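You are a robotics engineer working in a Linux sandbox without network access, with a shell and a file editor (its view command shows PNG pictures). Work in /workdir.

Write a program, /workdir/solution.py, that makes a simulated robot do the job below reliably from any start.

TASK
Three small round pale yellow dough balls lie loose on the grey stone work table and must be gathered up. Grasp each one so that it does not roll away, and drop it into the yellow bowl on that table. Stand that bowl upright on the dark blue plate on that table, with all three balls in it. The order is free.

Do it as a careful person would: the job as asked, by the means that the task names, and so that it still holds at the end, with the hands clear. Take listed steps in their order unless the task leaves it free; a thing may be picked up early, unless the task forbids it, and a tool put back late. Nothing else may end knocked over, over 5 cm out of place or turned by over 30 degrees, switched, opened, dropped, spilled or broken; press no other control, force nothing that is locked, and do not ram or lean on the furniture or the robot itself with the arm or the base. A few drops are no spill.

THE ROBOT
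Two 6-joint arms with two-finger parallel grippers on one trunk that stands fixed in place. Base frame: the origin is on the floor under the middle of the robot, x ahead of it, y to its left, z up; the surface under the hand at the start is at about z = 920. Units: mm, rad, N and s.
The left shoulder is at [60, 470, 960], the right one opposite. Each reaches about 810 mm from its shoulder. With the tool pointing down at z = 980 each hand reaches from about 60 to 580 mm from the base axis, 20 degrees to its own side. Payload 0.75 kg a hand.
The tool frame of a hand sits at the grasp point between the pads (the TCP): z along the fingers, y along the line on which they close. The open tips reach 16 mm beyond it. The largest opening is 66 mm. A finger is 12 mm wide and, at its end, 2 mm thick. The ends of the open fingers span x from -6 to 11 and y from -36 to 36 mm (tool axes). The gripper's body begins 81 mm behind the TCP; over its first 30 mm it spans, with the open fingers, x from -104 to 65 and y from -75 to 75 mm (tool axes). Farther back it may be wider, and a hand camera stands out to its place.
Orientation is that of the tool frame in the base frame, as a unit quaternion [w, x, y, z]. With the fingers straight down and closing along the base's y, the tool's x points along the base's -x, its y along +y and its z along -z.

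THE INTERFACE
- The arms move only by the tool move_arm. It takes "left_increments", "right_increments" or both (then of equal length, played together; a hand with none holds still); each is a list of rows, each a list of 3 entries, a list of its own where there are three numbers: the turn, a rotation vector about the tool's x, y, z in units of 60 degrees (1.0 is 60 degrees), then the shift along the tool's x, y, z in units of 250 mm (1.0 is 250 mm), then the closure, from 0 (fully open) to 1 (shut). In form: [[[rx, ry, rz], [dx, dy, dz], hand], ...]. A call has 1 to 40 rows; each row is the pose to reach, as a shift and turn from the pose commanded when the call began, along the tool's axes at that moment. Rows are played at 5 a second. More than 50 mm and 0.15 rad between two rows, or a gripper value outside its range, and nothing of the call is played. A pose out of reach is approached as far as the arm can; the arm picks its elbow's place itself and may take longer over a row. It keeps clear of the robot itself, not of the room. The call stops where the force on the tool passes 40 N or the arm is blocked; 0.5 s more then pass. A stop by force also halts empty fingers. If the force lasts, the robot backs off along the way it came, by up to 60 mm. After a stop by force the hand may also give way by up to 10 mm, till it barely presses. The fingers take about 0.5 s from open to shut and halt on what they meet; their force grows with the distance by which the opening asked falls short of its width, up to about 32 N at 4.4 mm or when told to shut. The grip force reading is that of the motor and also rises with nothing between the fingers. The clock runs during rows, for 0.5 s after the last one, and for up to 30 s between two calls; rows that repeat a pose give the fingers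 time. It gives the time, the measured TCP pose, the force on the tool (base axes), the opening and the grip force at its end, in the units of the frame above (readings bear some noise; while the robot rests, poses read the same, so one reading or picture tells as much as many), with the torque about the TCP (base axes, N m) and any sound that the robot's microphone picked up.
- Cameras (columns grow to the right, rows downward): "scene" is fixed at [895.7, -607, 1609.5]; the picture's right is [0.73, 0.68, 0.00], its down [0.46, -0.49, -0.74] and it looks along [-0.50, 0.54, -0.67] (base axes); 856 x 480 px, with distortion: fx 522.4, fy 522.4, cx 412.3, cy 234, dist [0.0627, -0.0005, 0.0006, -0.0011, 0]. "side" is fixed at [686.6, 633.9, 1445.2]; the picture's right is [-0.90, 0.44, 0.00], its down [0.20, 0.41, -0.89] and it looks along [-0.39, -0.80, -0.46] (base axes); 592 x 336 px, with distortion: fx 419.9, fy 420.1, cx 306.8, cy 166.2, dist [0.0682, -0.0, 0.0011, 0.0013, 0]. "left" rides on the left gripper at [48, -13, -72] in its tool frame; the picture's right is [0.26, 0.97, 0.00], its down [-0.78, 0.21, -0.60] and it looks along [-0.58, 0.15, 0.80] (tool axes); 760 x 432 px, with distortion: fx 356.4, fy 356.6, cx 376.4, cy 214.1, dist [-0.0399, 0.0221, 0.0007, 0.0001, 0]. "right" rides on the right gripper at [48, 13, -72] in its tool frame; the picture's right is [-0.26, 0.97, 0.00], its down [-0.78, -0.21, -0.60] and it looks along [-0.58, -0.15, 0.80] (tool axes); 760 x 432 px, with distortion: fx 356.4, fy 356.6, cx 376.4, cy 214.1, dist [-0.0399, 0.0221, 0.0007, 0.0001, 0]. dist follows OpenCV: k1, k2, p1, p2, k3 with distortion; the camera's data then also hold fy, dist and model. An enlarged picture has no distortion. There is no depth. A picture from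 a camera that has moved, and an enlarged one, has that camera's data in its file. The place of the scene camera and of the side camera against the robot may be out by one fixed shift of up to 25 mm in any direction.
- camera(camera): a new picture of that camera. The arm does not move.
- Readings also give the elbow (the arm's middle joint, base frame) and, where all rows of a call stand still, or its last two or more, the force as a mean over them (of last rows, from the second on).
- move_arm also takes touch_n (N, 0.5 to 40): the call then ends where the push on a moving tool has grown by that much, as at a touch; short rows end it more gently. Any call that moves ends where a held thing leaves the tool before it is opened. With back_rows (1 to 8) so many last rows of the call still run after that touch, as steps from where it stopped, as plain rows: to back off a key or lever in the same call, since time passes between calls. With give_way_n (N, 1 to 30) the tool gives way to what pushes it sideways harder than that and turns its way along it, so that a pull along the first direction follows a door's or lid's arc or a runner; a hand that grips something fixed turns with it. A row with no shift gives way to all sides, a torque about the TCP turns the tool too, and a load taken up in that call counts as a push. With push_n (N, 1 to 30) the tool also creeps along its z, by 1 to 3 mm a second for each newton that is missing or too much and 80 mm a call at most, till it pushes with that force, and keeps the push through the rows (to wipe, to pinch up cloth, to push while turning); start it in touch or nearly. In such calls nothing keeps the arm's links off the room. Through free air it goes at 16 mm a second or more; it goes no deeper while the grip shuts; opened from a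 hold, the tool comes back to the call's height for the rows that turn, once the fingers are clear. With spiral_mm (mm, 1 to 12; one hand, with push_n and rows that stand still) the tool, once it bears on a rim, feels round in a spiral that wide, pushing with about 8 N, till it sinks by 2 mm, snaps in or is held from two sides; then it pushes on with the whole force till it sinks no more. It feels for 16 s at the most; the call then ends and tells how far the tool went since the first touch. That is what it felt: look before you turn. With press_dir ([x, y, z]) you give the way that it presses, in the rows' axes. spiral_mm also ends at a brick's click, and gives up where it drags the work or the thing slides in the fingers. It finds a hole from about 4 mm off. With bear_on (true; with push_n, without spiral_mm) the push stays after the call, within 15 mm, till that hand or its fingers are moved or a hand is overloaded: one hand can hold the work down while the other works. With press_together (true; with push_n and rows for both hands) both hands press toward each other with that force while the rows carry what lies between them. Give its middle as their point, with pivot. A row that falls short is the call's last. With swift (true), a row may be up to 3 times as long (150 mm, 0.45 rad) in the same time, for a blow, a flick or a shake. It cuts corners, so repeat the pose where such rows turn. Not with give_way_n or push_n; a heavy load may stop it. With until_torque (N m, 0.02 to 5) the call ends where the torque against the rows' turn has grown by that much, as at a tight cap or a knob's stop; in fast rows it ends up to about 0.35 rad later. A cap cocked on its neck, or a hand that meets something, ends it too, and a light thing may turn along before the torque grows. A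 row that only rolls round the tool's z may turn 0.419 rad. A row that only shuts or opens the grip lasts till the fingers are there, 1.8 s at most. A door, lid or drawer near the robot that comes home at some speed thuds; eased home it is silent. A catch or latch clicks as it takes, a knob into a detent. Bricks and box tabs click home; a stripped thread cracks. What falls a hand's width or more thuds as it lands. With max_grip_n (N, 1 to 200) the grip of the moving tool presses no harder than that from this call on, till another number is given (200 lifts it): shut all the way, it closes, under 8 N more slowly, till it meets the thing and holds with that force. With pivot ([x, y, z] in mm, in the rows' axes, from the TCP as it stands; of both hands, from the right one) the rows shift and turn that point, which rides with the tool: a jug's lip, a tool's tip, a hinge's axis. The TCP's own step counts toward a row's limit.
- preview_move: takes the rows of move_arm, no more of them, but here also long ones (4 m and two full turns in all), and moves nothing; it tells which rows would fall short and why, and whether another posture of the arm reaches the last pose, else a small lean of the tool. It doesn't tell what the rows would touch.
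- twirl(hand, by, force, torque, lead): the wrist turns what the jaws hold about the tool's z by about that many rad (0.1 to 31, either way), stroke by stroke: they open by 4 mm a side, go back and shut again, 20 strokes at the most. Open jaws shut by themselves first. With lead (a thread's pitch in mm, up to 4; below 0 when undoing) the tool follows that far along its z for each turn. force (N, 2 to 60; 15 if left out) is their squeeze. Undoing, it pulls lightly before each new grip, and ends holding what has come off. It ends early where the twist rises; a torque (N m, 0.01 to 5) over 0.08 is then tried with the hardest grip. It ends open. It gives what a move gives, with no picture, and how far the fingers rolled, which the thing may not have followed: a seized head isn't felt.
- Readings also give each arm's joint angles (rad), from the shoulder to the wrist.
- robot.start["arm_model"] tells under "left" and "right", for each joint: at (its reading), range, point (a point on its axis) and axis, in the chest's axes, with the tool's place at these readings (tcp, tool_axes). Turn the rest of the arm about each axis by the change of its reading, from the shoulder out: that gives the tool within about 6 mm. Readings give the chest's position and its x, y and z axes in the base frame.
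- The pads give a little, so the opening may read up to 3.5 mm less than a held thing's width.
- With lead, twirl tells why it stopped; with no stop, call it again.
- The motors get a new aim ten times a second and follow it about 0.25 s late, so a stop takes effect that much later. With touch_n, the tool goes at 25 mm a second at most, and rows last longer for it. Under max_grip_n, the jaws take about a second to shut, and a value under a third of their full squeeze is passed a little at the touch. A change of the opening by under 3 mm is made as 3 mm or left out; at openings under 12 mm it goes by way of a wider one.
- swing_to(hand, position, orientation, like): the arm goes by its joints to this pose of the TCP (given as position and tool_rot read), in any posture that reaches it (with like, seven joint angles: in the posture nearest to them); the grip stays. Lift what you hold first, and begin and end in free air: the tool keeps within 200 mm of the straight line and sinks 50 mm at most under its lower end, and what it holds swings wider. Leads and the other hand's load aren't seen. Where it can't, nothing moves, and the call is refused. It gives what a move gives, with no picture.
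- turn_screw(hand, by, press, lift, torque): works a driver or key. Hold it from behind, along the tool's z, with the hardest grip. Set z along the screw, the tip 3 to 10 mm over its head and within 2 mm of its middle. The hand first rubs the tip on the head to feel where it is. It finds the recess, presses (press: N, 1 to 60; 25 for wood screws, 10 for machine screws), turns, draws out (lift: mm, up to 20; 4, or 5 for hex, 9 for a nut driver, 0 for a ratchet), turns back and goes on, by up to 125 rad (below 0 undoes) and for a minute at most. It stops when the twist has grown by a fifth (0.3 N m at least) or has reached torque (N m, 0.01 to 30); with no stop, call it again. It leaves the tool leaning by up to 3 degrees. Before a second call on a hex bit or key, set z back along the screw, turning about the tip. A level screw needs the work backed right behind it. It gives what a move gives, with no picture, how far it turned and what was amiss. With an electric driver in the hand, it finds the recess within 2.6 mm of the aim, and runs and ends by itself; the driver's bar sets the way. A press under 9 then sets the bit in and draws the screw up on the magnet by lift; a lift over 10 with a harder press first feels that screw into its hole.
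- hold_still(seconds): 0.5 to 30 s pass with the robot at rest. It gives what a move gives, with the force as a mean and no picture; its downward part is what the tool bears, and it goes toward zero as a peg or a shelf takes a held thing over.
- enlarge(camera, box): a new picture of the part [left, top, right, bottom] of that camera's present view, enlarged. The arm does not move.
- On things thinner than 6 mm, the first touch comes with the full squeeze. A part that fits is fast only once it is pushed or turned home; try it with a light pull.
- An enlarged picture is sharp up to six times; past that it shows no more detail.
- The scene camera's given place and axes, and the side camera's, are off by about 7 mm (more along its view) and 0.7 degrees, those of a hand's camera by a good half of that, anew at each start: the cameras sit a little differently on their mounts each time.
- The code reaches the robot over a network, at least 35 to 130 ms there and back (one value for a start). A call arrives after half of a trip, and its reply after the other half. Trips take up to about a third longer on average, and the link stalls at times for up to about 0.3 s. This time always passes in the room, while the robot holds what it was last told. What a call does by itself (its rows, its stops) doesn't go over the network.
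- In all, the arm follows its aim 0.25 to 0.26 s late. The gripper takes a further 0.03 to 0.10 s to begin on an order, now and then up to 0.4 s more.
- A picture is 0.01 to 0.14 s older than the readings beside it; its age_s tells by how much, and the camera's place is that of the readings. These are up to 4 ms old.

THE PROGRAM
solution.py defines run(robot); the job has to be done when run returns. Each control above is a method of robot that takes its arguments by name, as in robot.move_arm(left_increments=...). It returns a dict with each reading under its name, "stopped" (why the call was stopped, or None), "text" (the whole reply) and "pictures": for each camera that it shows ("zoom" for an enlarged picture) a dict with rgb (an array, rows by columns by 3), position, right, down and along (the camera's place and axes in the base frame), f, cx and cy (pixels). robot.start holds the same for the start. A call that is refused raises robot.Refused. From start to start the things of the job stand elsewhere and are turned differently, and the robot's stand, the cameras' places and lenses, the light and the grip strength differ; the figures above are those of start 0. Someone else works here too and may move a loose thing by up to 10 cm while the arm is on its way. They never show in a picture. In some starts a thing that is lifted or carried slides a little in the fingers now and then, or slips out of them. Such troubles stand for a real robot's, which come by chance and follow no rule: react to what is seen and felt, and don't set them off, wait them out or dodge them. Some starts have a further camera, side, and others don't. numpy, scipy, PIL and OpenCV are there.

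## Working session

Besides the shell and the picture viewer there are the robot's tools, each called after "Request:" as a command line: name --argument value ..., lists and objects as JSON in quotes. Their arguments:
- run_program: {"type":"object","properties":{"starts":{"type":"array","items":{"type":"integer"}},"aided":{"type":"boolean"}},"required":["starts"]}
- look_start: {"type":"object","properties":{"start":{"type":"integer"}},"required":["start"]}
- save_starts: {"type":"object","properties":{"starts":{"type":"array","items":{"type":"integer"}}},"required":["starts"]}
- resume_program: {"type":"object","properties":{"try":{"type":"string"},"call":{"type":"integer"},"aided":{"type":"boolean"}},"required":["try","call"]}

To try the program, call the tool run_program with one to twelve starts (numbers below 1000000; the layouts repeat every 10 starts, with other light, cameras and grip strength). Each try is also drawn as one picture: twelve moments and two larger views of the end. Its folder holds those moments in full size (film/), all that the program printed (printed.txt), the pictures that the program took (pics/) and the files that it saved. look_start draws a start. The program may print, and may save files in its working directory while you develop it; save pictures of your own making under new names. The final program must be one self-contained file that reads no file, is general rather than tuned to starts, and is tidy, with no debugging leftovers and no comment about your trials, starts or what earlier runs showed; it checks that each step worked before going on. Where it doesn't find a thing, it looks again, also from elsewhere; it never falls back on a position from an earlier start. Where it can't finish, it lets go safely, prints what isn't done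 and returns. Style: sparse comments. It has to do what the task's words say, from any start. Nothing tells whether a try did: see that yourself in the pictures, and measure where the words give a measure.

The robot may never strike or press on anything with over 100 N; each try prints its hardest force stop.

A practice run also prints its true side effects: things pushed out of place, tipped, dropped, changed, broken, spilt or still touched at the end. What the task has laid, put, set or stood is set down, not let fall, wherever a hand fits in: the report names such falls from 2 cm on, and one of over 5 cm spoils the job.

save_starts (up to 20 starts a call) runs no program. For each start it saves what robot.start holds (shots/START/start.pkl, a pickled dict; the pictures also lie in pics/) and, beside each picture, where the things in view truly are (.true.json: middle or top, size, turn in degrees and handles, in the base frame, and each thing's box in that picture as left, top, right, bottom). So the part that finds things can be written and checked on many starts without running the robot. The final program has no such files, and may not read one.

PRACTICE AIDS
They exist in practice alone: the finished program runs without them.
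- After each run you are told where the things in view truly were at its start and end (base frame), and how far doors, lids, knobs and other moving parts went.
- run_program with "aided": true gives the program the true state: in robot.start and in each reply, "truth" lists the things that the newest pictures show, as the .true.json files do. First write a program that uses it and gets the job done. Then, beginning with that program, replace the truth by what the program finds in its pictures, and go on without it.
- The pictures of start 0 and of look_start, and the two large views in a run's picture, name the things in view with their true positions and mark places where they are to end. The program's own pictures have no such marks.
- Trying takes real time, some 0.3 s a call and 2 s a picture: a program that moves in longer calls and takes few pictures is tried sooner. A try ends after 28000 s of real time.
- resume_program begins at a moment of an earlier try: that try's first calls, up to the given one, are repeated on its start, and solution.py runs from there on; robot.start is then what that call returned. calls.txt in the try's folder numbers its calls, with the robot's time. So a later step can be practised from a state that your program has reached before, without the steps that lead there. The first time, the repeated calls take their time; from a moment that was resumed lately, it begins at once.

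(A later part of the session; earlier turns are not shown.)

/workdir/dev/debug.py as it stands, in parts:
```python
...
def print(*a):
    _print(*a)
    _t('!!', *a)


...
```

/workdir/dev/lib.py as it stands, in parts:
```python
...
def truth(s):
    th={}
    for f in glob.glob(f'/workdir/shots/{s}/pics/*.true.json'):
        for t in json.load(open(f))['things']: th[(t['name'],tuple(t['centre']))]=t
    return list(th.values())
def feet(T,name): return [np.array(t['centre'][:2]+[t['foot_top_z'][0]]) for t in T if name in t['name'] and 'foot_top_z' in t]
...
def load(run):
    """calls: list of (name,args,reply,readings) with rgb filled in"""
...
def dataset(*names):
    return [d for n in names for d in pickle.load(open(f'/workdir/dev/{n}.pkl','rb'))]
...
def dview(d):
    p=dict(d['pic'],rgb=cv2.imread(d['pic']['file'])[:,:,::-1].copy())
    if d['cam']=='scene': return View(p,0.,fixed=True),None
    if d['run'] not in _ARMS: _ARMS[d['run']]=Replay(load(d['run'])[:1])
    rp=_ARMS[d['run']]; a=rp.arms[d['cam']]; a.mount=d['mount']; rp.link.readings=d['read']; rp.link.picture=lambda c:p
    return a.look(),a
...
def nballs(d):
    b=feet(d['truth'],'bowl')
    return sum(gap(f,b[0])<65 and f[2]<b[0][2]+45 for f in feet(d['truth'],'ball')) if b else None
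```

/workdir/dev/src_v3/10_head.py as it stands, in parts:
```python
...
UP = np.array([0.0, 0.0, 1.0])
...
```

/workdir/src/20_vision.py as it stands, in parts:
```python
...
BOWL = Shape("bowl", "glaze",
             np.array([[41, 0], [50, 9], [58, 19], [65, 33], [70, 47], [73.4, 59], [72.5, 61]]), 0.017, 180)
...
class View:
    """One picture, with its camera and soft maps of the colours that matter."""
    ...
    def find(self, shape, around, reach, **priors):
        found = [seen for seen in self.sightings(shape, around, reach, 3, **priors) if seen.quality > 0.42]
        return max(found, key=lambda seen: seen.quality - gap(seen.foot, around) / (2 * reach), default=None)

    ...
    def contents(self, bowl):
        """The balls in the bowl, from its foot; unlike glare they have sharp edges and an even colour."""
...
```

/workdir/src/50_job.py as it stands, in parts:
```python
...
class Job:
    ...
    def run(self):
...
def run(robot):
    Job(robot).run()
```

```bash
cd /workdir && cat src/10_head.py src/20_vision.py; cat dev/lib.py; cat dev/mk.sh; ls; ls runs 2>/dev/null | tail -30
```

```text
"""Gather three dough balls into the yellow bowl and stand the bowl on the blue plate."""
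from contextlib import suppress
from copy import copy
from dataclasses import dataclass, field, replace
from functools import partial

import cv2
import numpy as np
from scipy.ndimage import map_coordinates
from scipy.spatial.transform import Rotation

TABLE = 920.0
UP = np.array([0.0, 0.0, 1.0])
WORK_CENTRE = np.array([520.0, 0.0, TABLE])
WORK_RADIUS = 480.0
HANDS = ("left", "right")
BALLS = 3


class Trouble(Exception):
    """A step cannot be completed."""


def norm(v):
    return np.linalg.norm(v, axis=-1)


def unit(v):
    v = np.asarray(v, float)
    return v / np.maximum(norm(v), 1e-9)[..., None]


def ramp(x, zero, one):
    return np.clip((x - zero) / (one - zero), 0.0, 1.0)


def turn(vector):
    return cv2.Rodrigues(np.asarray(vector, float))[0]


def turn_vector(matrix):
    return Rotation.from_matrix(matrix).as_rotvec()


def heading(angle):
    return np.array([np.cos(angle), np.sin(angle), 0.0])


def bearing(v):
    return np.arctan2(v[1], v[0])


def gap(a, b):
    """Horizontal distance."""
    return norm((np.asarray(a) - b)[..., :2])


def grid(steps, heights):
    return np.stack(np.meshgrid(steps, steps, heights), axis=-1).reshape(-1, 3).astype(float)


def on_table(point):
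    return np.r_[point[:2], TABLE]


# ---------------------------------------------------------------- seeing


@dataclass
class Shape:
    """A round thing, as rings (radius, height) over the middle of its foot."""

    colour: str
    edge: str
    rings: np.ndarray
    oval: float
    detail: int

    @property
    def radius(self):
        return self.rings[:, 0].max()

    @property
    def height(self):
        return self.rings[:, 1].max()


EQUATOR = 14.0
ARC = np.radians(np.linspace(-55, 90, 14))
BALL = Shape("dough", "dough", np.c_[19.8 * np.cos(ARC), EQUATOR + 17.0 * np.sin(ARC)], 0.005, 72)
BOWL = Shape("bowl", "glaze",
             np.array([[41, 0], [50, 9], [58, 19], [65, 33], [70, 47], [73.4, 59], [72.5, 61]]), 0.017, 180)
PLATE = Shape("plate", "plate", np.array([[55, 0], [95.5, 21], [95, 24]]), 0.018, 180)
WALL_SLOPE = np.radians(18)
BOWL_FLOOR = 8.0
PLATE_FLOOR = 11.0
FINGER_END = np.array([[11.9, 9.8, -4.0], [8.2, 0.0, 16.0], [-2.1, 0.0, 16.0], [-5.9, 0.0, -4.0]])


@dataclass
class Sighting:
    foot: np.ndarray
    up: np.ndarray
    support: float = 0.0
    shown: float = 0.0
    quality: float = 0.0


class View:
    """One picture, with its camera and soft maps of the colours that matter."""

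    def __init__(self, picture, shift=0.0, fixed=False, cast=None):
        self.origin = np.array(picture["position"], float) + shift
        self.axes = unit([picture[k] for k in ("right", "down", "along")])
        self.focal = np.array([picture["f"], picture.get("fy", picture["f"])])
        self.centre = np.array([picture["cx"], picture["cy"]])
        self.dist = np.array(picture.get("dist", np.zeros(5)), float)
        self.fixed = fixed
        rgb = cv2.GaussianBlur(np.asarray(picture["rgb"], np.float32), (0, 0), 1.0)
        self.size = np.array(rgb.shape[1::-1])
        self.cast = self.colour_cast(rgb) if cast is None else cast
        r, g, b = np.moveaxis(np.log(rgb + 10) - self.cast, 2, 0)
        yellow, red = g - b, r - g
        gold = yellow - red
        light = rgb.max(axis=2)
        lit = ramp(light, 25, 45)
        faded = 0.05 * ramp(light, 145, 215)
        self.maps = {
            "light": np.log(light + 20),
            "gold": gold,
            "red": red,
            "dough": ramp(gold + faded, 0.13, 0.25) * ramp(gold, 0.66, 0.50) * ramp(red, -0.10, -0.03)
            * ramp(red, 0.45, 0.33) * lit,
            "bowl": ramp(gold, 0.25, 0.55) * ramp(yellow, 0.50, 0.85) * ramp(red, 0.0, 0.10),
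            "glaze": ramp(gold, 0.10, 0.34) * ramp(red, -0.05, 0.03) * lit,
            "plate": ramp(yellow, 0.08, -0.20) * ramp(gold, 0.10, -0.02),
            "stone": ramp(gold, 0.26, 0.18) * ramp(red, 0.26, 0.20) * ramp(yellow, -0.2, -0.1) * lit,
            "hidden": ramp(light, 52, 32) * ramp(yellow, -0.12, -0.02) * ramp(yellow, 0.44, 0.32),
        }

    def colour_cast(self, rgb):
        """By how much the stone of the table is off its usual colour."""
        pixels = self.project(WORK_CENTRE + grid(np.arange(-240, 241, 8), [0]))
        columns, rows = pixels[self.covers(pixels)].astype(int).T
        r, g, b = np.log(rgb[rows, columns] + 10).T
        red, gold = r - g - 0.08, 2 * g - r - b - 0.08
        stone = (g > 4.2) & (np.abs(red) < 0.14) & (np.abs(gold) < 0.11)
        if stone.sum() < 40:
            return np.zeros(3)
        return np.array([np.median(red[stone]), 0, -np.median((red + gold)[stone])])

    def project(self, points):
        local = (points - self.origin) @ self.axes.T
        ahead = local[..., 2:] > 5
        xy = np.clip(local[..., :2] / np.where(ahead, local[..., 2:], 1), -3, 3)
        x, y = xy[..., 0], xy[..., 1]
        k1, k2, p1, p2 = self.dist[:4]
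        r2 = x * x + y * y
        bent = xy * (1 + k1 * r2 + k2 * r2 * r2)[..., None] + np.stack(
            [2 * p1 * x * y + p2 * (r2 + 2 * x * x), 2 * p2 * x * y + p1 * (r2 + 2 * y * y)], axis=-1)
        return np.where(ahead, bent * self.focal + self.centre, -1e4)

    def pixel_size(self, points):
        return (points - self.origin) @ self.axes[2] / self.focal[0]

    def covers(self, pixels, margin=1):
        return ((pixels >= margin) & (pixels <= self.size - 1 - margin)).all(axis=-1)

    def sample(self, name, pixels):
        return map_coordinates(self.maps[name], [pixels[..., 1], pixels[..., 0]], order=1, mode="nearest")

    def hidden(self, pixels):
        return np.maximum(self.sample("hidden", pixels), ~self.covers(pixels))

    def yellow_at(self, point):
        return self.sample("glaze", self.project(point + grid([-8, 0, 8], [-5, 5]))).mean() > 0.35

    def region(self, points):
        """The part of the picture that the hull of these points covers."""
        pixels = self.project(points)
        pixels = np.clip(pixels[pixels[:, 0] > -9e3], -3e3, 3e3).astype(np.int32)
        mask = np.zeros(self.size[::-1], np.uint8)
        return cv2.fillConvexPoly(mask, cv2.convexHull(pixels), 1) if len(pixels) > 2 else mask

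    def silhouette(self, shape, foot, grow, up=UP):
        points, normals = self.outline(shape, foot, up, 40)
        return self.region(points + normals * grow)

    def without(self, mask):
        """This view with a part of it left out of account."""
        view = copy(self)
        view.maps = dict(self.maps, hidden=np.maximum(self.maps["hidden"], mask))
        return view

    def outline(self, shape, feet, up, count):
        """Points of the silhouette, and the normals of the sight planes that touch it there."""
        feet = feet[..., None, :]
        sight = unit(feet + up * shape.height / 2 - self.origin)
        across = unit(np.cross(sight, up + 0.01 * self.axes[1]))
        steep = np.minimum(np.abs(sight @ up), 1)[..., None]
        aspect = np.minimum(1, steep + np.sqrt(1 - steep ** 2) * shape.height / (2 * shape.radius))
        angle = np.linspace(0, 2 * np.pi, count, endpoint=False)[:, None]
        normals = spokes = unit(across * aspect * np.cos(angle) + np.cross(sight, across) * np.sin(angle))
        for _ in range(3):
            rise = normals @ up
            flat = normals - rise[..., None] * up
            ring = shape.rings[(np.stack([norm(flat), rise], axis=-1) @ shape.rings.T).argmax(axis=-1)]
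            points = feet + unit(flat) * ring[..., :1] + up * ring[..., 1:]
            rays = points - self.origin
            lean = (rays * spokes).sum(-1) / np.maximum((rays * sight).sum(-1), 1)
            normals = unit(spokes - sight * lean[..., None])
        return points, normals

    def search(self, shape, around, reach, most):
        """The places near a given one where the picture looks most like the shape, best first."""
        feet = around + grid(np.arange(-reach, reach + 1, max(3.0, shape.radius / 9, reach / 130)), [0])
        middles = feet + UP * shape.height / 2
        probes = np.array([heading(2.4 * k) * np.sqrt((k + 1) / 12) for k in range(10)]) * shape.radius
        keep = self.covers(self.project(middles), -self.size[1] / 3) & (gap(feet, around) <= reach)
        keep &= self.sample(shape.colour, self.project(middles[:, None] + probes)).max(axis=1) > 0.5
        feet, middles = feet[keep], middles[keep, None]
        if not len(feet):
            return []
        points, normals = self.outline(shape, feet, UP, 20 if len(feet) > 500 else 60)
        band = 3.0 + shape.radius / 12
        inner, outer, core = (self.project(p) for p in (
            points - normals * band, points + normals * band, (points + 1.5 * middles) / 2.5))
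        clear = 1 - np.maximum(self.hidden(inner), self.hidden(outer))
        edge = self.sample(shape.colour, inner) - self.sample(shape.colour, outer)
        filled = np.maximum(self.sample(shape.colour, core), self.hidden(core)).mean(axis=1)
        score = (edge * clear).mean(axis=1) / (0.7 * clear.mean(axis=1) + 0.3) * (0.5 + 0.5 * filled)
        places = []
        while len(places) < most and score.max() > 0.18:
            places.append(feet[score.argmax()])
            score[gap(feet, places[-1]) < 1.2 * shape.radius] = 0
        return places

    def edges(self, shape, foot, up, width):
        """Where the shape's colour ends, sought across its expected silhouette, and how much of that is in view."""
        points, normals = self.outline(shape, foot, up, shape.detail)
        offsets = np.linspace(-width, width, 41)
        pixels = self.project(points[:, None] + normals[:, None] * offsets[:, None])
        colour, hidden = self.sample(shape.edge, pixels), self.hidden(pixels)
        if shape is not BALL:
            glare = ramp(self.sample("light", pixels), 5.2, 5.4)
            colour = np.maximum(colour, glare * np.maximum.accumulate(colour[:, ::-1], axis=1)[:, ::-1])
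        kernel = np.r_[np.ones(6), 0, -np.ones(6)] / 6
        step = np.array([np.correlate(row, kernel) for row in colour])
        best = step.argmax(axis=1)
        rows, window = np.arange(len(best))[:, None], best[:, None] + np.arange(13)
        levels = colour[rows, window]
        high, low = levels[:, :3].mean(axis=1), levels[:, -3:].mean(axis=1)
        share = np.clip((levels.mean(axis=1) - low) / np.maximum(high - low, 0.1), 0, 1)
        shift = offsets[best] + (13 * share - 0.5) * width / 20
        found = (hidden[rows, window].mean(axis=1) < 0.25) & (step.max(axis=1) > 0.35)
        return points[found], normals[found], shift[found], (found | (hidden[:, 14:27].mean(axis=1) < 0.25)).mean()

    def fit(self, shape, start, slack=12.0, lean=0.05, stray=50.0, up=UP):
        """Fit the silhouette, starting from a pose that may be off in height (slack), tilt (lean) and place (stray)."""
        foot, tilt, oval = np.array(start, float), np.zeros(3), np.zeros(2)
        pixel = self.pixel_size(foot)
        noise = max(0.45, 0.6 * pixel, shape.radius / 110)
        prior = 1 / np.array([stray, stray, slack, lean, lean, shape.oval, shape.oval])
        for share in (3.0, 2.0, 1.5, 1.0, 1.0, 1.0):
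            axis = unit(up + tilt)
            width = max(share * (2.5 + shape.radius / 18), 7 * pixel)
            points, normals, shift, shown = self.edges(shape, foot, axis, width)
            if len(shift) < 12:
                return None
            arms = points - foot
            angle = 2 * np.arctan2(normals[:, 1], normals[:, 0])
            bulge = np.c_[np.cos(angle), np.sin(angle)] * (gap(normals, 0) * gap(arms, 0))[:, None]
            rock = normals[:, :2] * arms[:, 2:] - arms[:, :2] * normals[:, 2:]
            design, wanted = np.c_[normals, rock, bulge], shift - bulge @ oval
            pull = prior * np.r_[start - foot, -tilt[:2], -oval]
            # Glossy walls lose their colour when seen edge-on, so rims count for more.
            trust = np.where((shape is BALL) | (arms @ axis > 0.8 * shape.height), 1.0, 0.4)
            weight = np.ones(len(shift))
            for _ in range(6):
                scale = trust * weight / (noise * np.sqrt(shape.detail / 18))
                system = np.vstack([design * scale[:, None], np.diag(prior)])
                change = np.linalg.lstsq(system, np.r_[wanted * scale, pull], rcond=None)[0]
                miss = trust * (wanted - design @ change) / noise
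                weight = 1 / (1 + (miss / (1.5 * share)) ** 2)
            foot, oval = foot + change[:3], oval + change[5:]
            tilt[:2] += change[3:5]
        return Sighting(foot, unit(up + tilt), (np.abs(miss) < 2.5).sum() / shape.detail, shown)

    def quality(self, shape, seen):
        """How far the colours in and around a fitted silhouette bear it out, from 0 to 1."""
        points, normals = self.outline(shape, seen.foot, seen.up, 48)
        middle = seen.foot + seen.up * shape.height / 2
        core = self.project(np.vstack([middle + (points - middle) * share for share in (0.3, 0.6, 0.82)]))
        ring = self.project(np.vstack([points + normals * 8, points + normals * 15]))
        inside, outside = 1 - self.hidden(core), 1 - self.hidden(ring)
        if seen.support < 0.2 or inside.mean() < 0.12 or outside.mean() < 0.2:
            return 0.0
        filled = np.average(self.sample(shape.edge, core), weights=inside)
        spill = np.average(self.sample(shape.colour, ring), weights=outside)
        agrees = min(1.0, seen.support / max(outside.mean(), 0.4))
        if shape is not BALL:
            return agrees * ramp(filled, 0.3, 0.75) * ramp(spill, 0.45, 0.1)
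        stone, glaze, plate = (np.average(self.sample(name, ring), weights=outside)
                               for name in ("stone", "bowl", "plate"))
        ground = ramp(stone + plate, 0.2, 0.7) * ramp(glaze, 0.3, 0.03)
        return agrees * ramp(filled, 0.5, 0.9) * np.interp(ground, [0, 1], [0.3 if self.fixed else 0.65, 1])

    def fits(self, shape, places, **priors):
        for place in places:
            seen = self.fit(shape, place, **priors)
            if seen is None or norm(seen.foot - place) > 50:
                continue
            seen.quality = self.quality(shape, seen)
            if self.fixed:
                # From afar the known height of the table tells the distance better than the size does.
                ray = seen.foot + UP * shape.height * 0.7 - self.origin
                seen.foot = seen.foot + ray * (place[2] - seen.foot[2]) / ray[2]
            yield seen

    def sightings(self, shape, around, reach, most, **priors):
        """Things of this shape near a place, the most convincing first."""
        distinct = []
        fits = self.fits(shape, self.search(shape, around, reach, most), **priors)
        for seen in sorted(fits, key=lambda seen: -seen.quality):
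            if seen.quality > 0.3 and all(gap(seen.foot, s.foot) > 1.5 * shape.radius for s in distinct):
                distinct.append(seen)
        return distinct

    def find(self, shape, around, reach, **priors):
        found = [seen for seen in self.sightings(shape, around, reach, 3, **priors) if seen.quality > 0.42]
        return max(found, key=lambda seen: seen.quality - gap(seen.foot, around) / (2 * reach), default=None)

    def glimpse(self, shape, around, reach, **priors):
        """A thing that is known to be about, of which little may show."""
        places = [around] + self.search(shape, around, reach, 2)
        found = [seen for seen in self.fits(shape, places, **{"slack": 5.0, "stray": 12.0} | priors)
                 if seen.support > max(0.08, 0.5 * seen.shown) and gap(seen.foot, around) < reach + 10]
        return max(found, key=lambda seen: seen.support * (1 - gap(seen.foot, around) / (4 * reach)), default=None)

    def contents(self, bowl):
        """The balls in the bowl, from its foot; unlike glare they have sharp edges and an even colour."""
        mouth = self.region(bowl + UP * BOWL.height + [heading(angle) * 67 for angle in np.arange(0, 6.3, 0.2)])

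        def share(values, points):
            pixels = self.project(points)
            shown = map_coordinates(mouth, [pixels[..., 1], pixels[..., 0]], order=0)
            return (values * shown).sum(axis=1) / np.maximum(shown.sum(axis=1), 0.55 * shown.shape[1])

        spots = grid(np.arange(-46, 47, 2), [BOWL_FLOOR, BOWL_FLOOR + 20])
        spots = spots[gap(spots, 0) < 46]
        middles = (bowl + spots + UP * BALL.height / 2)[:, None]
        points, normals = self.outline(BALL, bowl + spots, UP, 24)
        across = points[:, :, None] + normals[:, :, None] * np.arange(-6, 7, 1.5)[:, None]
        light = self.sample("light", self.project(across))
        steps = light[..., :-2] - light[..., 2:]
        sharp = np.abs(steps[..., 2:-2] - (steps[..., :-4] + steps[..., 4:]) / 2).max(axis=-1)
        core = np.hstack([middles + (points - middles) * part for part in (0.2, 0.5, 0.75)])
        gold = self.sample("gold", self.project(core))
        usual = np.percentile(gold, 35, axis=1, keepdims=True)
        even = ramp(np.abs(gold - usual), 0.12, 0.05) * ramp(usual, 0.1, 0.2) * ramp(usual, 0.7, 0.55)
        score = share(ramp(sharp, 0.03, 0.10), points) * share(even, core)
        pixels, balls = self.project(middles[:, 0]), []
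        while len(balls) < BALLS and score.max() > 0.66:
            balls.append(spots[score.argmax()])
            score[norm(pixels - pixels[score.argmax()]) * self.pixel_size(bowl) < 26] = 0
        return balls

    def sag(self, foot, up, pinch):
        """By how much a bowl that is pinched at its rim hangs lower than in this pose."""
        evidence = (self.maps["glaze"] + self.maps["bowl"] - 0.8) * (1 - self.maps["hidden"])
        down = -UP - heading(bearing(pinch - foot)) * np.tan(WALL_SLOPE)
        return max(range(-12, 45, 2),
                   key=lambda sag: (evidence * self.silhouette(BOWL, foot + down * sag, 0, up)).sum())

    def mount_error(self, position, axes, opening):
        """How far a hand camera sits from its stated place, by where the finger ends appear."""
        points, normals = [], []
        for side in (-1, 1):
            corners = position + ((FINGER_END + [0, opening / 2, 0]) * [1, side, 1]) @ axes.T
            pixels = self.project(corners)
            for i in range(3):
                normal = unit((pixels[i + 1] - pixels[i])[::-1] * [1, -1])
                normal *= np.sign(normal @ (pixels[i] + pixels[i + 1] - 2 * pixels.mean(axis=0)))
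                points.append(np.linspace(corners[i], corners[i + 1], 12)[1:-1])
                normals.append(np.tile(normal, (10, 1)))
        points, normals = np.vstack(points), np.vstack(normals)
        shift = np.zeros(3)
        for span, step, band in ((13.5, 1.5, 5.0), (2.0, 0.5, 2.5), (0.75, 0.25, 1.2)):
            steps = np.arange(-span, span + 0.01, step)
            shifts = shift + grid(steps, steps)
            pixels = self.project(points - (shifts @ axes.T)[:, None])
            contrast = self.sample("light", pixels + band * normals) - self.sample("light", pixels - band * normals)
            best = np.tanh(contrast / 0.7).mean(axis=1).argmax()
            shift = shifts[best]
        sharp = (contrast[best] > 0.12).reshape(6, 10).mean(axis=1)
        return shift if sharp.min() >= 0.5 and sharp.mean() > 0.85 else None


class Clutter:
    """The other things on the table, as one picture shows them: bright tall ones and smooth flat ones."""

    def __init__(self, view, known):
        self.view = view = copy(view)
        maps, pixel = view.maps, view.pixel_size(WORK_CENTRE)
        grain = cv2.GaussianBlur(np.abs(maps["light"] - cv2.GaussianBlur(maps["light"], (0, 0), 2)), (0, 0), 2)
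        stone = maps["stone"] > 0.5
        table = stone & (view.silhouette(PLATE, WORK_CENTRE, 100) > 0)
        usual = np.percentile(grain[table], 60) if table.any() else 0.0
        masks = {"tall": ((maps["gold"] > 0.42) & (maps["hidden"] < 0.5), 10),
                 "flat": (stone & (grain < 0.45 * usual) & (maps["gold"] < 0.1), 35)}
        other = sum((view.silhouette(shape, foot, 6) for shape, foot in known), np.zeros_like(stone)) == 0
        view.maps = {}
        for name, (mask, least) in masks.items():
            disc = cv2.getStructuringElement(cv2.MORPH_ELLIPSE, (max(3, int(least / pixel)),) * 2)
            mask = cv2.morphologyEx((mask & other).astype(np.uint8), cv2.MORPH_OPEN, disc)
            view.maps[name] = cv2.distanceTransform(1 - mask, cv2.DIST_L2, 5)

    def nearness(self, name, points, within):
        pixels = self.view.project(points)
        distance = self.view.sample(name, pixels) * self.view.pixel_size(points)
        return ramp(distance, within, 0) * self.view.covers(pixels)


import sys,glob,pickle,json,numpy as np,cv2
np.set_printoptions(linewidth=220,suppress=True,precision=1)
src=''.join(open(f).read() for f in sorted(glob.glob('/workdir/src/*.py')))
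exec(compile(src,'src','exec'))
def truth(s):
    th={}
    for f in glob.glob(f'/workdir/shots/{s}/pics/*.true.json'):
        for t in json.load(open(f))['things']: th[(t['name'],tuple(t['centre']))]=t
    return list(th.values())
def feet(T,name): return [np.array(t['centre'][:2]+[t['foot_top_z'][0]]) for t in T if name in t['name'] and 'foot_top_z' in t]
def draw(im,v,shape,s,col=(0,255,0)):
    P,_=v.outline(shape,s.foot,s.up,72); uv=np.clip(v.project(P),-3000,3000)
    cv2.polylines(im,[(uv*16).astype(np.int32)],True,col,1,cv2.LINE_AA,4)
def tile(ims,cols,out='/workdir/dev/z.png',w=None):
    w=w or ims[0].shape[1]; h=int(w*ims[0].shape[0]/ims[0].shape[1]); ims=[cv2.resize(i,(w,h),interpolation=cv2.INTER_AREA) for i in ims]
    while len(ims)%cols: ims.append(ims[0]*0)
    cv2.imwrite(out,np.vstack([np.hstack(ims[i:i+cols]) for i in range(0,len(ims),cols)]))
import os,types
def load(run):
    """calls: list of (name,args,reply,readings) with rgb filled in"""
    log=pickle.load(open(f'/workdir/runs/{run}/log.pkl','rb'))
    files=[f for f in sorted(glob.glob(f'/workdir/runs/{run}/pics/*.png')) if not os.path.basename(f).startswith('000_')]
    out=[]; last=log[0][2]; k=0
    for c,p in last['pictures'].items():
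        f=f'/workdir/runs/{run}/pics/000_{c}.png'
        if os.path.exists(f): p['rgb']=cv2.imread(f)[:,:,::-1].copy()
    for name,args,o in log:
        if 'left_position' in o: last=o
        if name in('camera','enlarge'):
            for c,p in o['pictures'].items(): p['rgb']=cv2.imread(files[k])[:,:,::-1].copy(); p['file']=files[k]; k+=1
        out.append((name,args,o,last))
    return out
def pic(L,n): return list(L[n][2]['pictures'].values())[0]
def bgr(p): return p['rgb'][:,:,::-1].copy()
class Replay:
    def __init__(s,L):
        s.L=L; s.link=Link(types.SimpleNamespace(start=L[0][2])); s.arms={h:Arm(s.link,h) for h in HANDS}
    def view(s,n,shift=0.):
        cam=s.L[n][1]['camera']; p=pic(s.L,n); s.link.readings=s.L[n][3]
        if cam in HANDS:
            s.link.picture=lambda c:p
            return s.arms[cam].look()
        return View(p,shift,fixed=True)
def label(im,t): cv2.putText(im,str(t),(5,25),0,0.8,(255,255,255),2); return im
import re
SH={'ball':BALL,'bowl':BOWL,'plate':PLATE}
def trace(run):
    f=f'/workdir/runs/{run}/trace.txt'
    return open(f if os.path.exists(f) else f'/workdir/runs/{run}/printed.txt').read().split('\n')
def finds(run):
    """(call, method, cam kind, shape name, ok, around, stage)"""
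    n=0; stage=''; out=[]; pics={}
    for l in trace(run):
        m=re.match(r"\s+#(\d+) camera {'camera': '(\w+)'",l)
        if m: pics['scene' if m[2]=='scene' else 'hand']=int(m[1])
        if l.startswith('=='): stage=l.split()[1]
        m=re.match(r"\s+(find|glimpse) (hand|scene) (\w+) (None near )?\[([^\]]*)\](?: d \[([^\]]*)\])?",l)
        if m:
            p=np.array(m[5].split(),float)
            out.append((pics[m[2]],m[1],m[2],m[3],not m[4],p if m[4] else p-np.array(m[6].split(),float),stage))
    return out
def masked(rp,n,stage):
    v=rp.view(n); a=rp.arms[rp.L[n][1]['camera']]
    if 30<a.width<46 and stage=='drop_ball': v=v.without(v.silhouette(BALL,a.position+a.axes@HOLD-UP*EQUATOR,8))
    return v
def dataset(*names):
    return [d for n in names for d in pickle.load(open(f'/workdir/dev/{n}.pkl','rb'))]
_ARMS={}
def dview(d):
    p=dict(d['pic'],rgb=cv2.imread(d['pic']['file'])[:,:,::-1].copy())
    if d['cam']=='scene': return View(p,0.,fixed=True),None
    if d['run'] not in _ARMS: _ARMS[d['run']]=Replay(load(d['run'])[:1])
    rp=_ARMS[d['run']]; a=rp.arms[d['cam']]; a.mount=d['mount']; rp.link.readings=d['read']; rp.link.picture=lambda c:p
    return a.look(),a
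def dimg(d): return cv2.imread(d['pic']['file'])
def nballs(d):
    b=feet(d['truth'],'bowl')
    return sum(gap(f,b[0])<65 and f[2]<b[0][2]+45 for f in feet(d['truth'],'ball')) if b else None
#!/bin/bash
cd /workdir
if [ "$1" = final ]; then cat src/*.py > solution.py; else cat src/*.py dev/debug.py > solution.py; fi
python3 -c "import ast;ast.parse(open('solution.py').read())" && wc -l solution.py
dev
pics
runs
shots
solution.py
src
start0
016_start93118
017_start202
017_start207
017_start650015
018_start650015
019_start650015
020_start18093
020_start256139
020_start2685
020_start3357
020_start40828
020_start442
020_start5530
020_start61721
020_start71940
020_start730554
020_start8125
020_start99016
021_start1371
021_start15948
021_start2719
021_start310556
021_start33184
021_start415
021_start48803
021_start560922
021_start6897
021_start7023
021_start84410
021_start902766
```

```bash
cd /workdir && ls runs/021_start15948 runs/021_start15948/pics | head -120; cat runs/021_start15948/printed.txt; cat dev/u11.py; cat src/30_arm.py
```

```text
runs/021_start15948:
calls.txt
film
film.png
pics
printed.txt
solution.py

runs/021_start15948/pics:
000_left.json
000_left.png
000_right.json
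000_right.png
000_scene.json
000_scene.png
000_side.json
000_side.png
004_scene.json
004_scene.png
006_right.json
006_right.png
007_scene.json
007_scene.png
009_right.json
009_right.png
013_scene.json
013_scene.png
014_right.json
014_right.png
016_scene.json
016_scene.png
017_right.json
017_right.png
019_scene.json
019_scene.png
020_right.json
020_right.png
022_scene.json
022_scene.png
023_right.json
023_right.png
028_scene.json
028_scene.png
030_right.json
030_right.png
033_scene.json
033_scene.png
035_scene.json
035_scene.png
041_scene.json
041_scene.png
043_right.json
043_right.png
044_scene.json
044_scene.png
046_right.json
046_right.png
050_scene.json
050_scene.png
051_right.json
051_right.png
053_scene.json
053_scene.png
054_right.json
054_right.png
056_scene.json
056_scene.png
057_right.json
057_right.png
059_scene.json
059_scene.png
060_right.json
060_right.png
065_scene.json
065_scene.png
068_right.json
068_right.png
070_scene.json
070_scene.png
072_scene.json
072_scene.png
078_scene.json
078_scene.png
080_right.json
080_right.png
081_scene.json
081_scene.png
083_right.json
083_right.png
087_scene.json
087_scene.png
088_right.json
088_right.png
090_scene.json
090_scene.png
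091_right.json
091_right.png
093_scene.json
093_scene.png
094_right.json
094_right.png
096_scene.json
096_scene.png
097_right.json
097_right.png
102_scene.json
102_scene.png
104_right.json
104_right.png
107_scene.json
107_scene.png
109_scene.json
109_scene.png
115_scene.json
115_scene.png
117_right.json
117_right.png
118_scene.json
118_scene.png
123_scene.json
Looking again: a ball is not where it was seen.
Not done: only 2 of the 3 balls show in the bowl.
from lib import *
from multiprocessing import Pool
def P(f):
    p=json.load(open(f[:-3]+'json')); p['rgb']=cv2.imread(f)[:,:,::-1].copy(); return p
def one(s):
    run=f'/workdir/runs/{sys.argv[1]}_start{s}'; T=truth(s%10); fs=sorted(glob.glob(run+'/pics/*.png')); out=[]; off=None; known=None
    sc=[f for f in fs if 'scene' in f][1:]
    v=View(P(sc[0]),fixed=True); b=v.find(BOWL,feet(T,'bowl')[0],80).foot; off=b-feet(T,'bowl')[0]; pl=feet(T,'plate')[0]+off
    known=[f+off for f in feet(T,'ball')]; start=list(known); first=None
    for f in sc:
        v=View(P(f),fixed=True); n=v.find(BOWL,b,150)
        if n and gap(n.foot,pl)<110: break
        if n and gap(n.foot,b)>12 and n.quality>0.6: out.append((f[-13:-10],'bowl moved %.0f'%gap(n.foot,b))); b=n.foot; first=first or f
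        v=v.without(v.silhouette(BOWL,b,3))
        for x in v.sightings(BALL,np.mean(start,axis=0),230,8,slack=3):
            if x.quality>0.6 and gap(x.foot,b)>80 and min(gap(x.foot,k) for k in known)>25 and any(not v.yellow_at(k+UP*14) and v.hidden(v.project(k[None]+UP*14))[0]<.5 for k in start):
                out.append((f[-13:-10],'ball at',(x.foot-off)[:2].round().tolist())); known.append(x.foot)
    return s,out
with Pool(2) as p:
    for s,o in p.map(one,[int(a) for a in sys.argv[2:]]): print(s,o)
# ---------------------------------------------------------------- moving

OPEN = 66.0
WRIST = 200.0
EYE = np.array([48.0, 0.0, -72.0])
STRETCH = 595.0
TRAVEL_HEIGHT = TABLE + 230
JOINTS = [0, 1, 3, 4, 5, 6]


def tool_axes(azimuth, tilt):
    """Fingers down, leaning by tilt toward the azimuth, and closing level across it."""
    z = heading(azimuth) * np.sin(tilt) - UP * np.cos(tilt)
    y = heading(azimuth + np.pi / 2)
    return np.column_stack([np.cross(y, z), y, z])


def finger_points(opening, side, depths):
    points = []
    for back in depths:
        wide, thick = min(5 + 0.33 * back, 25), min(2 + 0.49 * back, 42)
        points += [[3 + x, side * (opening / 2 + y), 16 - back]
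                   for x in np.linspace(-wide, wide, 3) for y in np.linspace(0, thick, 2 if thick < 16 else 3)]
    return np.array(points)


def gripper_points(opening):
    """Points on the fingers, the rail and both camera housings, in the tool frame."""
    parts = [finger_points(opening, side, range(0, 97, 12)) for side in (-1, 1)]
    for xs, ys, zs in (((-28, 0, 28), np.linspace(-75, 75, 9), (-81, -111)),
                       ((-104, -80, -55), (-22, 0, 22), (-90, -125)),
                       ((42, 54, 65), (-25, -8, 8, 25), (-68, -90))):
        parts.append(np.stack(np.meshgrid(xs, ys, zs), axis=-1).reshape(-1, 3))
    return np.vstack(parts)


class Link:
    """The robot and its latest readings."""

    def __init__(self, robot):
        self.robot = robot
        self.readings = robot.start

    def move(self, **arguments):
        try:
            self.readings = self.robot.move_arm(**arguments)
        except self.robot.Refused as refusal:
            raise Trouble(f"a move was refused ({refusal})") from refusal
        return self.readings

    def picture(self, camera):
        return self.robot.camera(camera=camera)["pictures"][camera]


class Arm:
    """One arm, with its kinematics, its joint friction and its camera."""

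    def __init__(self, link, hand):
        self.link, self.hand = link, hand
        start = link.robot.start
        model, chest = start["arm_model"][hand], np.array(start["chest position"])
        self.home = np.array(model["at"])[JOINTS]
        self.limits = np.array(model["range"])[JOINTS]
        self.pivots = np.array(model["point"])[JOINTS] + chest
        self.hinges = unit(np.array(model["axis"])[JOINTS])
        self.tool = np.array(model["tcp"]) + chest, Rotation.from_matrix(np.transpose(model["tool_axes"])).as_matrix()
        self.shoulder = self.pivots[1]
        self.bias = np.zeros(6)
        self.closure = 1 - min(self.width / OPEN, 1)
        self.aim = self.forward(self.joints + self.lag(self.joints, 0.3))[:2]
        view = View(start["pictures"][hand])
        self.mount, self.casts = view.mount_error(self.position, self.axes, self.width), [view.cast]
        self.parked = False

    @property
    def position(self):
        return np.array(self.link.readings[f"{self.hand}_position"])

    @property
    def axes(self):
        return Rotation.from_quat(np.roll(self.link.readings[f"{self.hand}_tool_rot"], -1)).as_matrix()

    @property
    def width(self):
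        return self.link.readings[f"{self.hand}_width"]

    @property
    def low(self):
        return self.position[2] < TRAVEL_HEIGHT - 30

    @property
    def joints(self):
        read = np.array(self.link.readings[f"{self.hand}_joint angles"])[JOINTS]
        solved = self.inverse(self.position, self.axes, read)
        return read if solved is None else solved

    def forward(self, joints):
        axes, shift, hinges, pivots = np.eye(3), np.zeros(3), [], []
        for hinge, pivot, angle in zip(self.hinges, self.pivots, joints - self.home):
            hinges.append(axes @ hinge)
            pivots.append(axes @ pivot + shift)
            step = turn(hinge * angle)
            shift, axes = shift + axes @ (pivot - step @ pivot), axes @ step
        position = axes @ self.tool[0] + shift
        return position, axes @ self.tool[1], np.c_[np.cross(hinges, position - pivots), hinges].T

    def inverse(self, position, axes, joints):
        joints = np.array(joints)
        for _ in range(40):
            at, turned, jacobian = self.forward(joints)
            error = np.r_[position - at, turn_vector(axes @ turned.T)]
            if norm(error[:3]) < 0.01 and norm(error[3:]) < 1e-4:
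                inside = (joints > self.limits[:, 0] + 0.02) & (joints < self.limits[:, 1] - 0.02)
                return joints if inside.all() else None
            step = np.linalg.lstsq(jacobian, error, rcond=None)[0]
            joints += step * min(1, 0.3 / np.abs(step).max())
            joints[2] = max(joints[2], 0.25)
        return None

    def stretch(self, positions, axes):
        return norm(positions - WRIST * axes[..., 2] - self.shoulder)

    def within_reach(self, position, axes):
        """The position, drawn in toward the shoulder as far as need be."""
        wrist = position - WRIST * axes[:, 2] - self.shoulder
        excess = gap(wrist, 0) - np.sqrt(max(STRETCH ** 2 - wrist[2] ** 2, 0))
        return position - heading(bearing(wrist)) * max(excess, 0)

    def play(self, joints):
        """Half the dead band of each joint; at the shoulder it grows with the lever."""
        lever = gap(self.forward(joints)[0], self.shoulder)
        return np.array([2.2, 6 + lever / 42, 7.5, 2.2, 2.5, 2.5]) / 1000

    def lag(self, joints, sense):
        """By how much the aim must lead each joint that moves in this sense."""
        play = self.play(joints)
        return self.bias + sense * play - np.array([0, play[1] + 0.003, play[2], 0, 0, 0])

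    def follow(self, poses, step=25.0):
        """Pass through the poses on straight lines; False if the robot stopped on the way."""
        first = joints = anchor = self.joints
        aimed = self.inverse(*self.aim, joints)
        sense = np.zeros(6) if aimed is None else np.clip(
            (aimed - joints - self.lag(joints, 0)) / self.play(joints), -1, 1)
        position, axes, aims = self.position, self.axes, []
        for goal, goal_axes in poses:
            goal, swing = self.within_reach(goal, goal_axes), turn_vector(axes.T @ goal_axes)
            count = int(max(1, np.ceil(norm(goal - position) / step), np.ceil(norm(swing) * 250 / step)))
            for share in np.arange(1, count + 1) / count:
                turned = axes @ turn(swing * share)
                solved = self.inverse(self.within_reach(position + (goal - position) * share, turned), turned, joints)
                if solved is None:
                    continue
                joints = solved
                moving = np.abs(joints - anchor) > 0.002
                sense, anchor = np.where(moving, np.sign(joints - anchor), sense), np.where(moving, joints, anchor)
                aims.append(self.forward(joints + self.lag(joints, sense))[:2])
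            position, axes = goal, goal_axes
        if solved is None:
            raise Trouble(f"a pose is beyond the joints of the {self.hand} arm")
        self.parked = False
        if not self.send(aims + aims[-1:]):
            return False
        reached = self.joints
        driven = (np.abs(joints - first) > 0.002) | (np.abs(joints - reached) > 0.003)
        self.bias = np.clip(self.bias + 0.7 * driven * (joints - reached), -0.06, 0.06)
        return True

    def send(self, aims, **options):
        """Play the aims as rows; False if the robot stopped for good."""
        retries = 4
        while aims:
            dense = [self.aim]
            for position, axes in aims:
                last, last_axes = dense[-1]
                swing = turn_vector(last_axes.T @ axes)
                count = int(max(norm(position - last) / 45, norm(swing) / 0.14)) + 1
                dense += [(last + (position - last) * k / count, last_axes @ turn(swing * k / count))
                          for k in range(1, count + 1)]
            (origin, frame), batch, before = self.aim, dense[1:41], self.position
            rows = [[(turn_vector(frame.T @ axes) / (np.pi / 3)).tolist(),
                     (frame.T @ (position - origin) / 250).tolist(), self.closure] for position, axes in batch]
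            stop = self.link.move(**{f"{self.hand}_increments": rows}, **options)["stopped"]
            self.aim, aims = batch[-1], dense[41:]
            if stop:
                self.aim = self.position, self.axes
                # Near full stretch the joints' friction alone can read as a push.
                doubtful = "force" in stop and self.stretch(*self.aim) > 550 and norm(self.position - before) > 2
                if not (doubtful and retries):
                    print(f"The {self.hand} arm stopped: {stop}")
                    return False
                passed = np.argmin([norm(position - self.position) for position, _ in batch])
                aims, retries = dense[min(passed + 2, len(batch)):], retries - 1
        return True

    def go(self, position, axes, tolerance=4.0, step=20.0, via=()):
        """Move to a pose and work off what friction leaves of the way; False if the tool stays short of it."""
        position = self.within_reach(position, axes)
        for attempt in range(4):
            if not self.follow([*(via if attempt == 0 else ()), (position, axes)], step):
                raise Trouble(f"the {self.hand} arm was stopped")
            if norm(self.position - position) < tolerance:
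                return True
        return False

    def travel(self, position, axes):
        """Go to a pose by way of the free space over the things."""
        via = []
        if gap(self.position, position) > 120:
            height = max(TRAVEL_HEIGHT, position[2])
            via = [(np.r_[self.position[:2], height], self.axes), (np.r_[position[:2], height], axes)]
        self.go(position, axes, 12.0, 35.0, via)

    def back_out(self, distance, step=15.0):
        self.follow([(self.position - distance * self.axes[:, 2], self.axes)], step)

    def press_down(self, position, axes):
        """Lower a load onto what lies at or above this height, then stop pushing."""
        bias = self.bias
        self.follow([(position, axes)], 5.0)
        self.bias = bias
        self.send([self.forward(self.joints + self.lag(self.joints, 0))[:2]])

    def set_opening(self, opening, force=200.0):
        """Move the fingers, and wait till they are there or rest on something."""
        self.closure = float(1 - opening / OPEN)
        for _ in range(4):
            before = self.width
            self.send([self.aim] * 2, max_grip_n=force)
            if min(abs(self.width - opening), abs(self.width - before)) < 1.5:
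                return

    def look(self):
        picture = self.link.picture(self.hand)
        if self.mount is None and self.width > 50:
            self.mount = View(picture).mount_error(self.position, self.axes, self.width)
        if not self.low:
            self.casts.append(View(picture).cast)
        shift = 0.0 if self.mount is None else self.axes @ self.mount
        view = View(picture, shift, cast=np.median(self.casts, axis=0))
        for side in (-1, 1):
            ends = (FINGER_END + [0, self.width / 2, 0]) * [1, side, 1]
            ends = np.vstack([ends, ends[[0, 3]] + 2 * (ends[[0, 3]] - ends[[1, 2]])])
            view = view.without(cv2.dilate(view.region(self.position + ends @ self.axes.T), np.ones((7, 7))))
        return view
```

```bash
cd /workdir && cat > dev/v1.py <<'E'
exec(open('/workdir/dev/lib.py').read())
D=dataset('set1','set2','set3','set4')
print(len(D), D[0].keys())
from collections import Counter
print(Counter((d['cam'],d.get('stage')) for d in D))
print(D[0]['truth'][:2])
E
python3 dev/v1.py
```

```text
2806 dict_keys(['run', 'n', 'cam', 'stage', 'pic', 'truth', 'read'])
Counter({('left', 'pick_ball'): 696, ('right', 'pick_ball'): 417, ('scene', 'survey'): 331, ('scene', 'drop_ball'): 307, ('right', 'survey'): 295, ('right', 'pick_bowl'): 253, ('left', 'drop_ball'): 128, ('right', 'bring_over_plate'): 100, ('right', 'drop_ball'): 90, ('left', 'survey'): 83, ('scene', 'bring_over_plate'): 52, ('right', 'move_bowl'): 16, ('scene', 'carry_bowl'): 15, ('right', 'carry_bowl'): 15, ('scene', 'move_bowl'): 4, ('right', 'register'): 2, ('scene', 'register'): 2})
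[{'name': 'masa ball', 'centre': [514.0, 135.0, 935.0], 'size': [40.0, 40.0, 31.0], 'yaw': -22.0, 'tilt': 0, 'foot_top_z': [920.0, 951.0]}, {'name': 'egg bowl', 'centre': [336.0, -103.0, 950.0], 'size': [150.0, 143.0, 61.0], 'yaw': -135.0, 'tilt': 0, 'foot_top_z': [920.0, 981.0]}]
```

```bash
cd /workdir && cat > dev/v2.py <<'E'
from lib import *
from multiprocessing import Pool
from collections import Counter
D=[d for d in dataset('set1','set2','set3','set4') if d['stage']=='survey']
def one(i):
    d=D[i]; n=nballs(d)
    if n is None: return None
    v,a=dview(d); b=feet(d['truth'],'bowl')[0]
    s=v.find(BOWL,b,110,lean=0.1) if d['cam']!='scene' else v.find(BOWL,b,80)
    if s is None: return i,d['cam']=='scene',n,None
    return i,d['cam']=='scene',n,len(v.contents(s.foot))
with Pool(4) as p: R=[r for r in p.map(one,range(len(D))) if r]
for sc in (False,True):
    print('scene' if sc else 'hand',sorted(Counter((int(r[2]),r[3]) for r in R if r[1]==sc).items(),key=str))
pickle.dump(R,open('/workdir/dev/v2.pkl','wb'))
E
cd dev && nproc && time python3 v2.py
```

```text
2
hand [((0, 0), 70), ((0, None), 2), ((1, 1), 78), ((1, None), 1), ((2, 0), 4), ((2, 1), 4), ((2, 2), 84), ((2, None), 14), ((3, 0), 1), ((3, 1), 2), ((3, 2), 2), ((3, 3), 110), ((3, None), 6)]
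scene [((0, 0), 69), ((1, 0), 22), ((1, 1), 54), ((2, 0), 6), ((2, 1), 13), ((2, 2), 55), ((3, 0), 11), ((3, 1), 8), ((3, 2), 23), ((3, 3), 70)]
real	2m39.402s
user	4m40.572s
sys	0m30.676s
```

```bash
cd /workdir && cat > dev/v3.py <<'E'
from lib import *
from multiprocessing import Pool
def P(f):
    p=json.load(open(f[:-3]+'json')); p['rgb']=cv2.imread(f)[:,:,::-1].copy(); return p
def one(run):
    s=int(run.split('start')[1]); T=truth(s%10); fs=sorted(glob.glob(run+'/pics/*scene.png')); out=[]
    pl=feet(T,'plate')[0]
    for f in fs[-(6 if s==15948 else 2):]:
        v=View(P(f),fixed=True); n=v.find(BOWL,pl+UP*11,100)
        out.append((f[-13:-10], None if n is None else len(v.contents(n.foot))))
    return s,out
with Pool(2) as p:
    for s,o in p.map(one,sorted(glob.glob('/workdir/runs/02[01]_*'))): print(s,o)
E
cd dev && python3 v3.py; cd ..; tail -60 runs/021_start15948/calls.txt | cut -c1-120; grep -n "inside\|served" src/40_plan.py
```

```text
18093 [('151', 2), ('154', 2)]
256139 [('149', 3), ('152', 3)]
2685 [('154', 3), ('157', 3)]
3357 [('170', 3), ('173', 3)]
40828 [('150', 3), ('153', 3)]
442 [('168', 3), ('171', 3)]
5530 [('158', 1), ('161', 1)]
61721 [('162', 3), ('165', 3)]
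71940 [('167', 3), ('170', 3)]
730554 [('160', 3), ('163', 3)]
8125 [('164', 3), ('167', 3)]
99016 [('170', 3), ('173', 3)]
1371 [('150', 2), ('153', 2)]
15948 [('129', None), ('138', None), ('152', 3), ('155', 3), ('160', 3), ('163', 3)]
2719 [('166', 3), ('169', 3)]
310556 [('154', 2), ('157', 2)]
33184 [('147', 3), ('150', 3)]
415 [('153', 3), ('156', 3)]
48803 [('151', 3), ('154', 3)]
560922 [('168', 3), ('171', 3)]
6897 [('171', 3), ('174', 3)]
7023 [('169', 3), ('172', 3)]
84410 [('150', 2), ('153', 2)]
902766 [('171', 3), ('174', 3)]
119 144.4 s move_arm
120 144.4 s camera
121 146.4 s move_arm
122 147.4 s move_arm
123 147.4 s camera
124 147.6 s camera
125 153.3 s move_arm
126 154.2 s move_arm
127 155.2 s move_arm
128 155.2 s camera
129 156.8 s move_arm
130 158.5 s move_arm
131 159.3 s move_arm
132 160.4 s move_arm
133 162.2 s move_arm
134 163.3 s move_arm
135 167.7 s move_arm
136 167.8 s camera
137 171.4 s move_arm
138 171.5 s camera
139 171.7 s camera
140 175.7 s move_arm
141 178.1 s move_arm
142 178.2 s camera
143 180.6 s move_arm
144 180.7 s camera
145 184.4 s move_arm
146 184.4 s camera
147 184.6 s camera
148 188.5 s move_arm
149 191.4 s move_arm
150 191.5 s camera
151 193.8 s move_arm
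152 193.9 s camera
153 196.3 s move_arm
154 199.4 s move_arm
155 199.4 s camera
156 201.7 s move_arm
157 201.8 s camera
158 204.1 s move_arm
159 207.2 s move_arm
160 207.3 s camera
161 209.4 s move_arm
162 209.4 s camera
163 212.3 s move_arm
164 215.5 s move_arm
165 215.5 s camera
166 217.7 s move_arm
167 217.7 s camera
168 220.4 s move_arm
169 223.4 s move_arm
170 223.4 s camera
171 225.6 s move_arm
172 225.6 s camera
173 228.2 s move_arm
174 231.2 s move_arm
175 231.2 s camera
176 233.3 s move_arm
177 233.3 s camera
178 235.8 s move_arm
66:    inside: list = field(default_factory=list)
73:    def served(self):
118:        crowding = sum((ramp(gap(spots, ball), 45, 0) for ball in self.inside), np.zeros(len(spots)))
119:        lowest = BOWL_FLOOR + EQUATOR + (BALL.height + 3 if self.inside else 8)
145:        for ball in self.inside:
```

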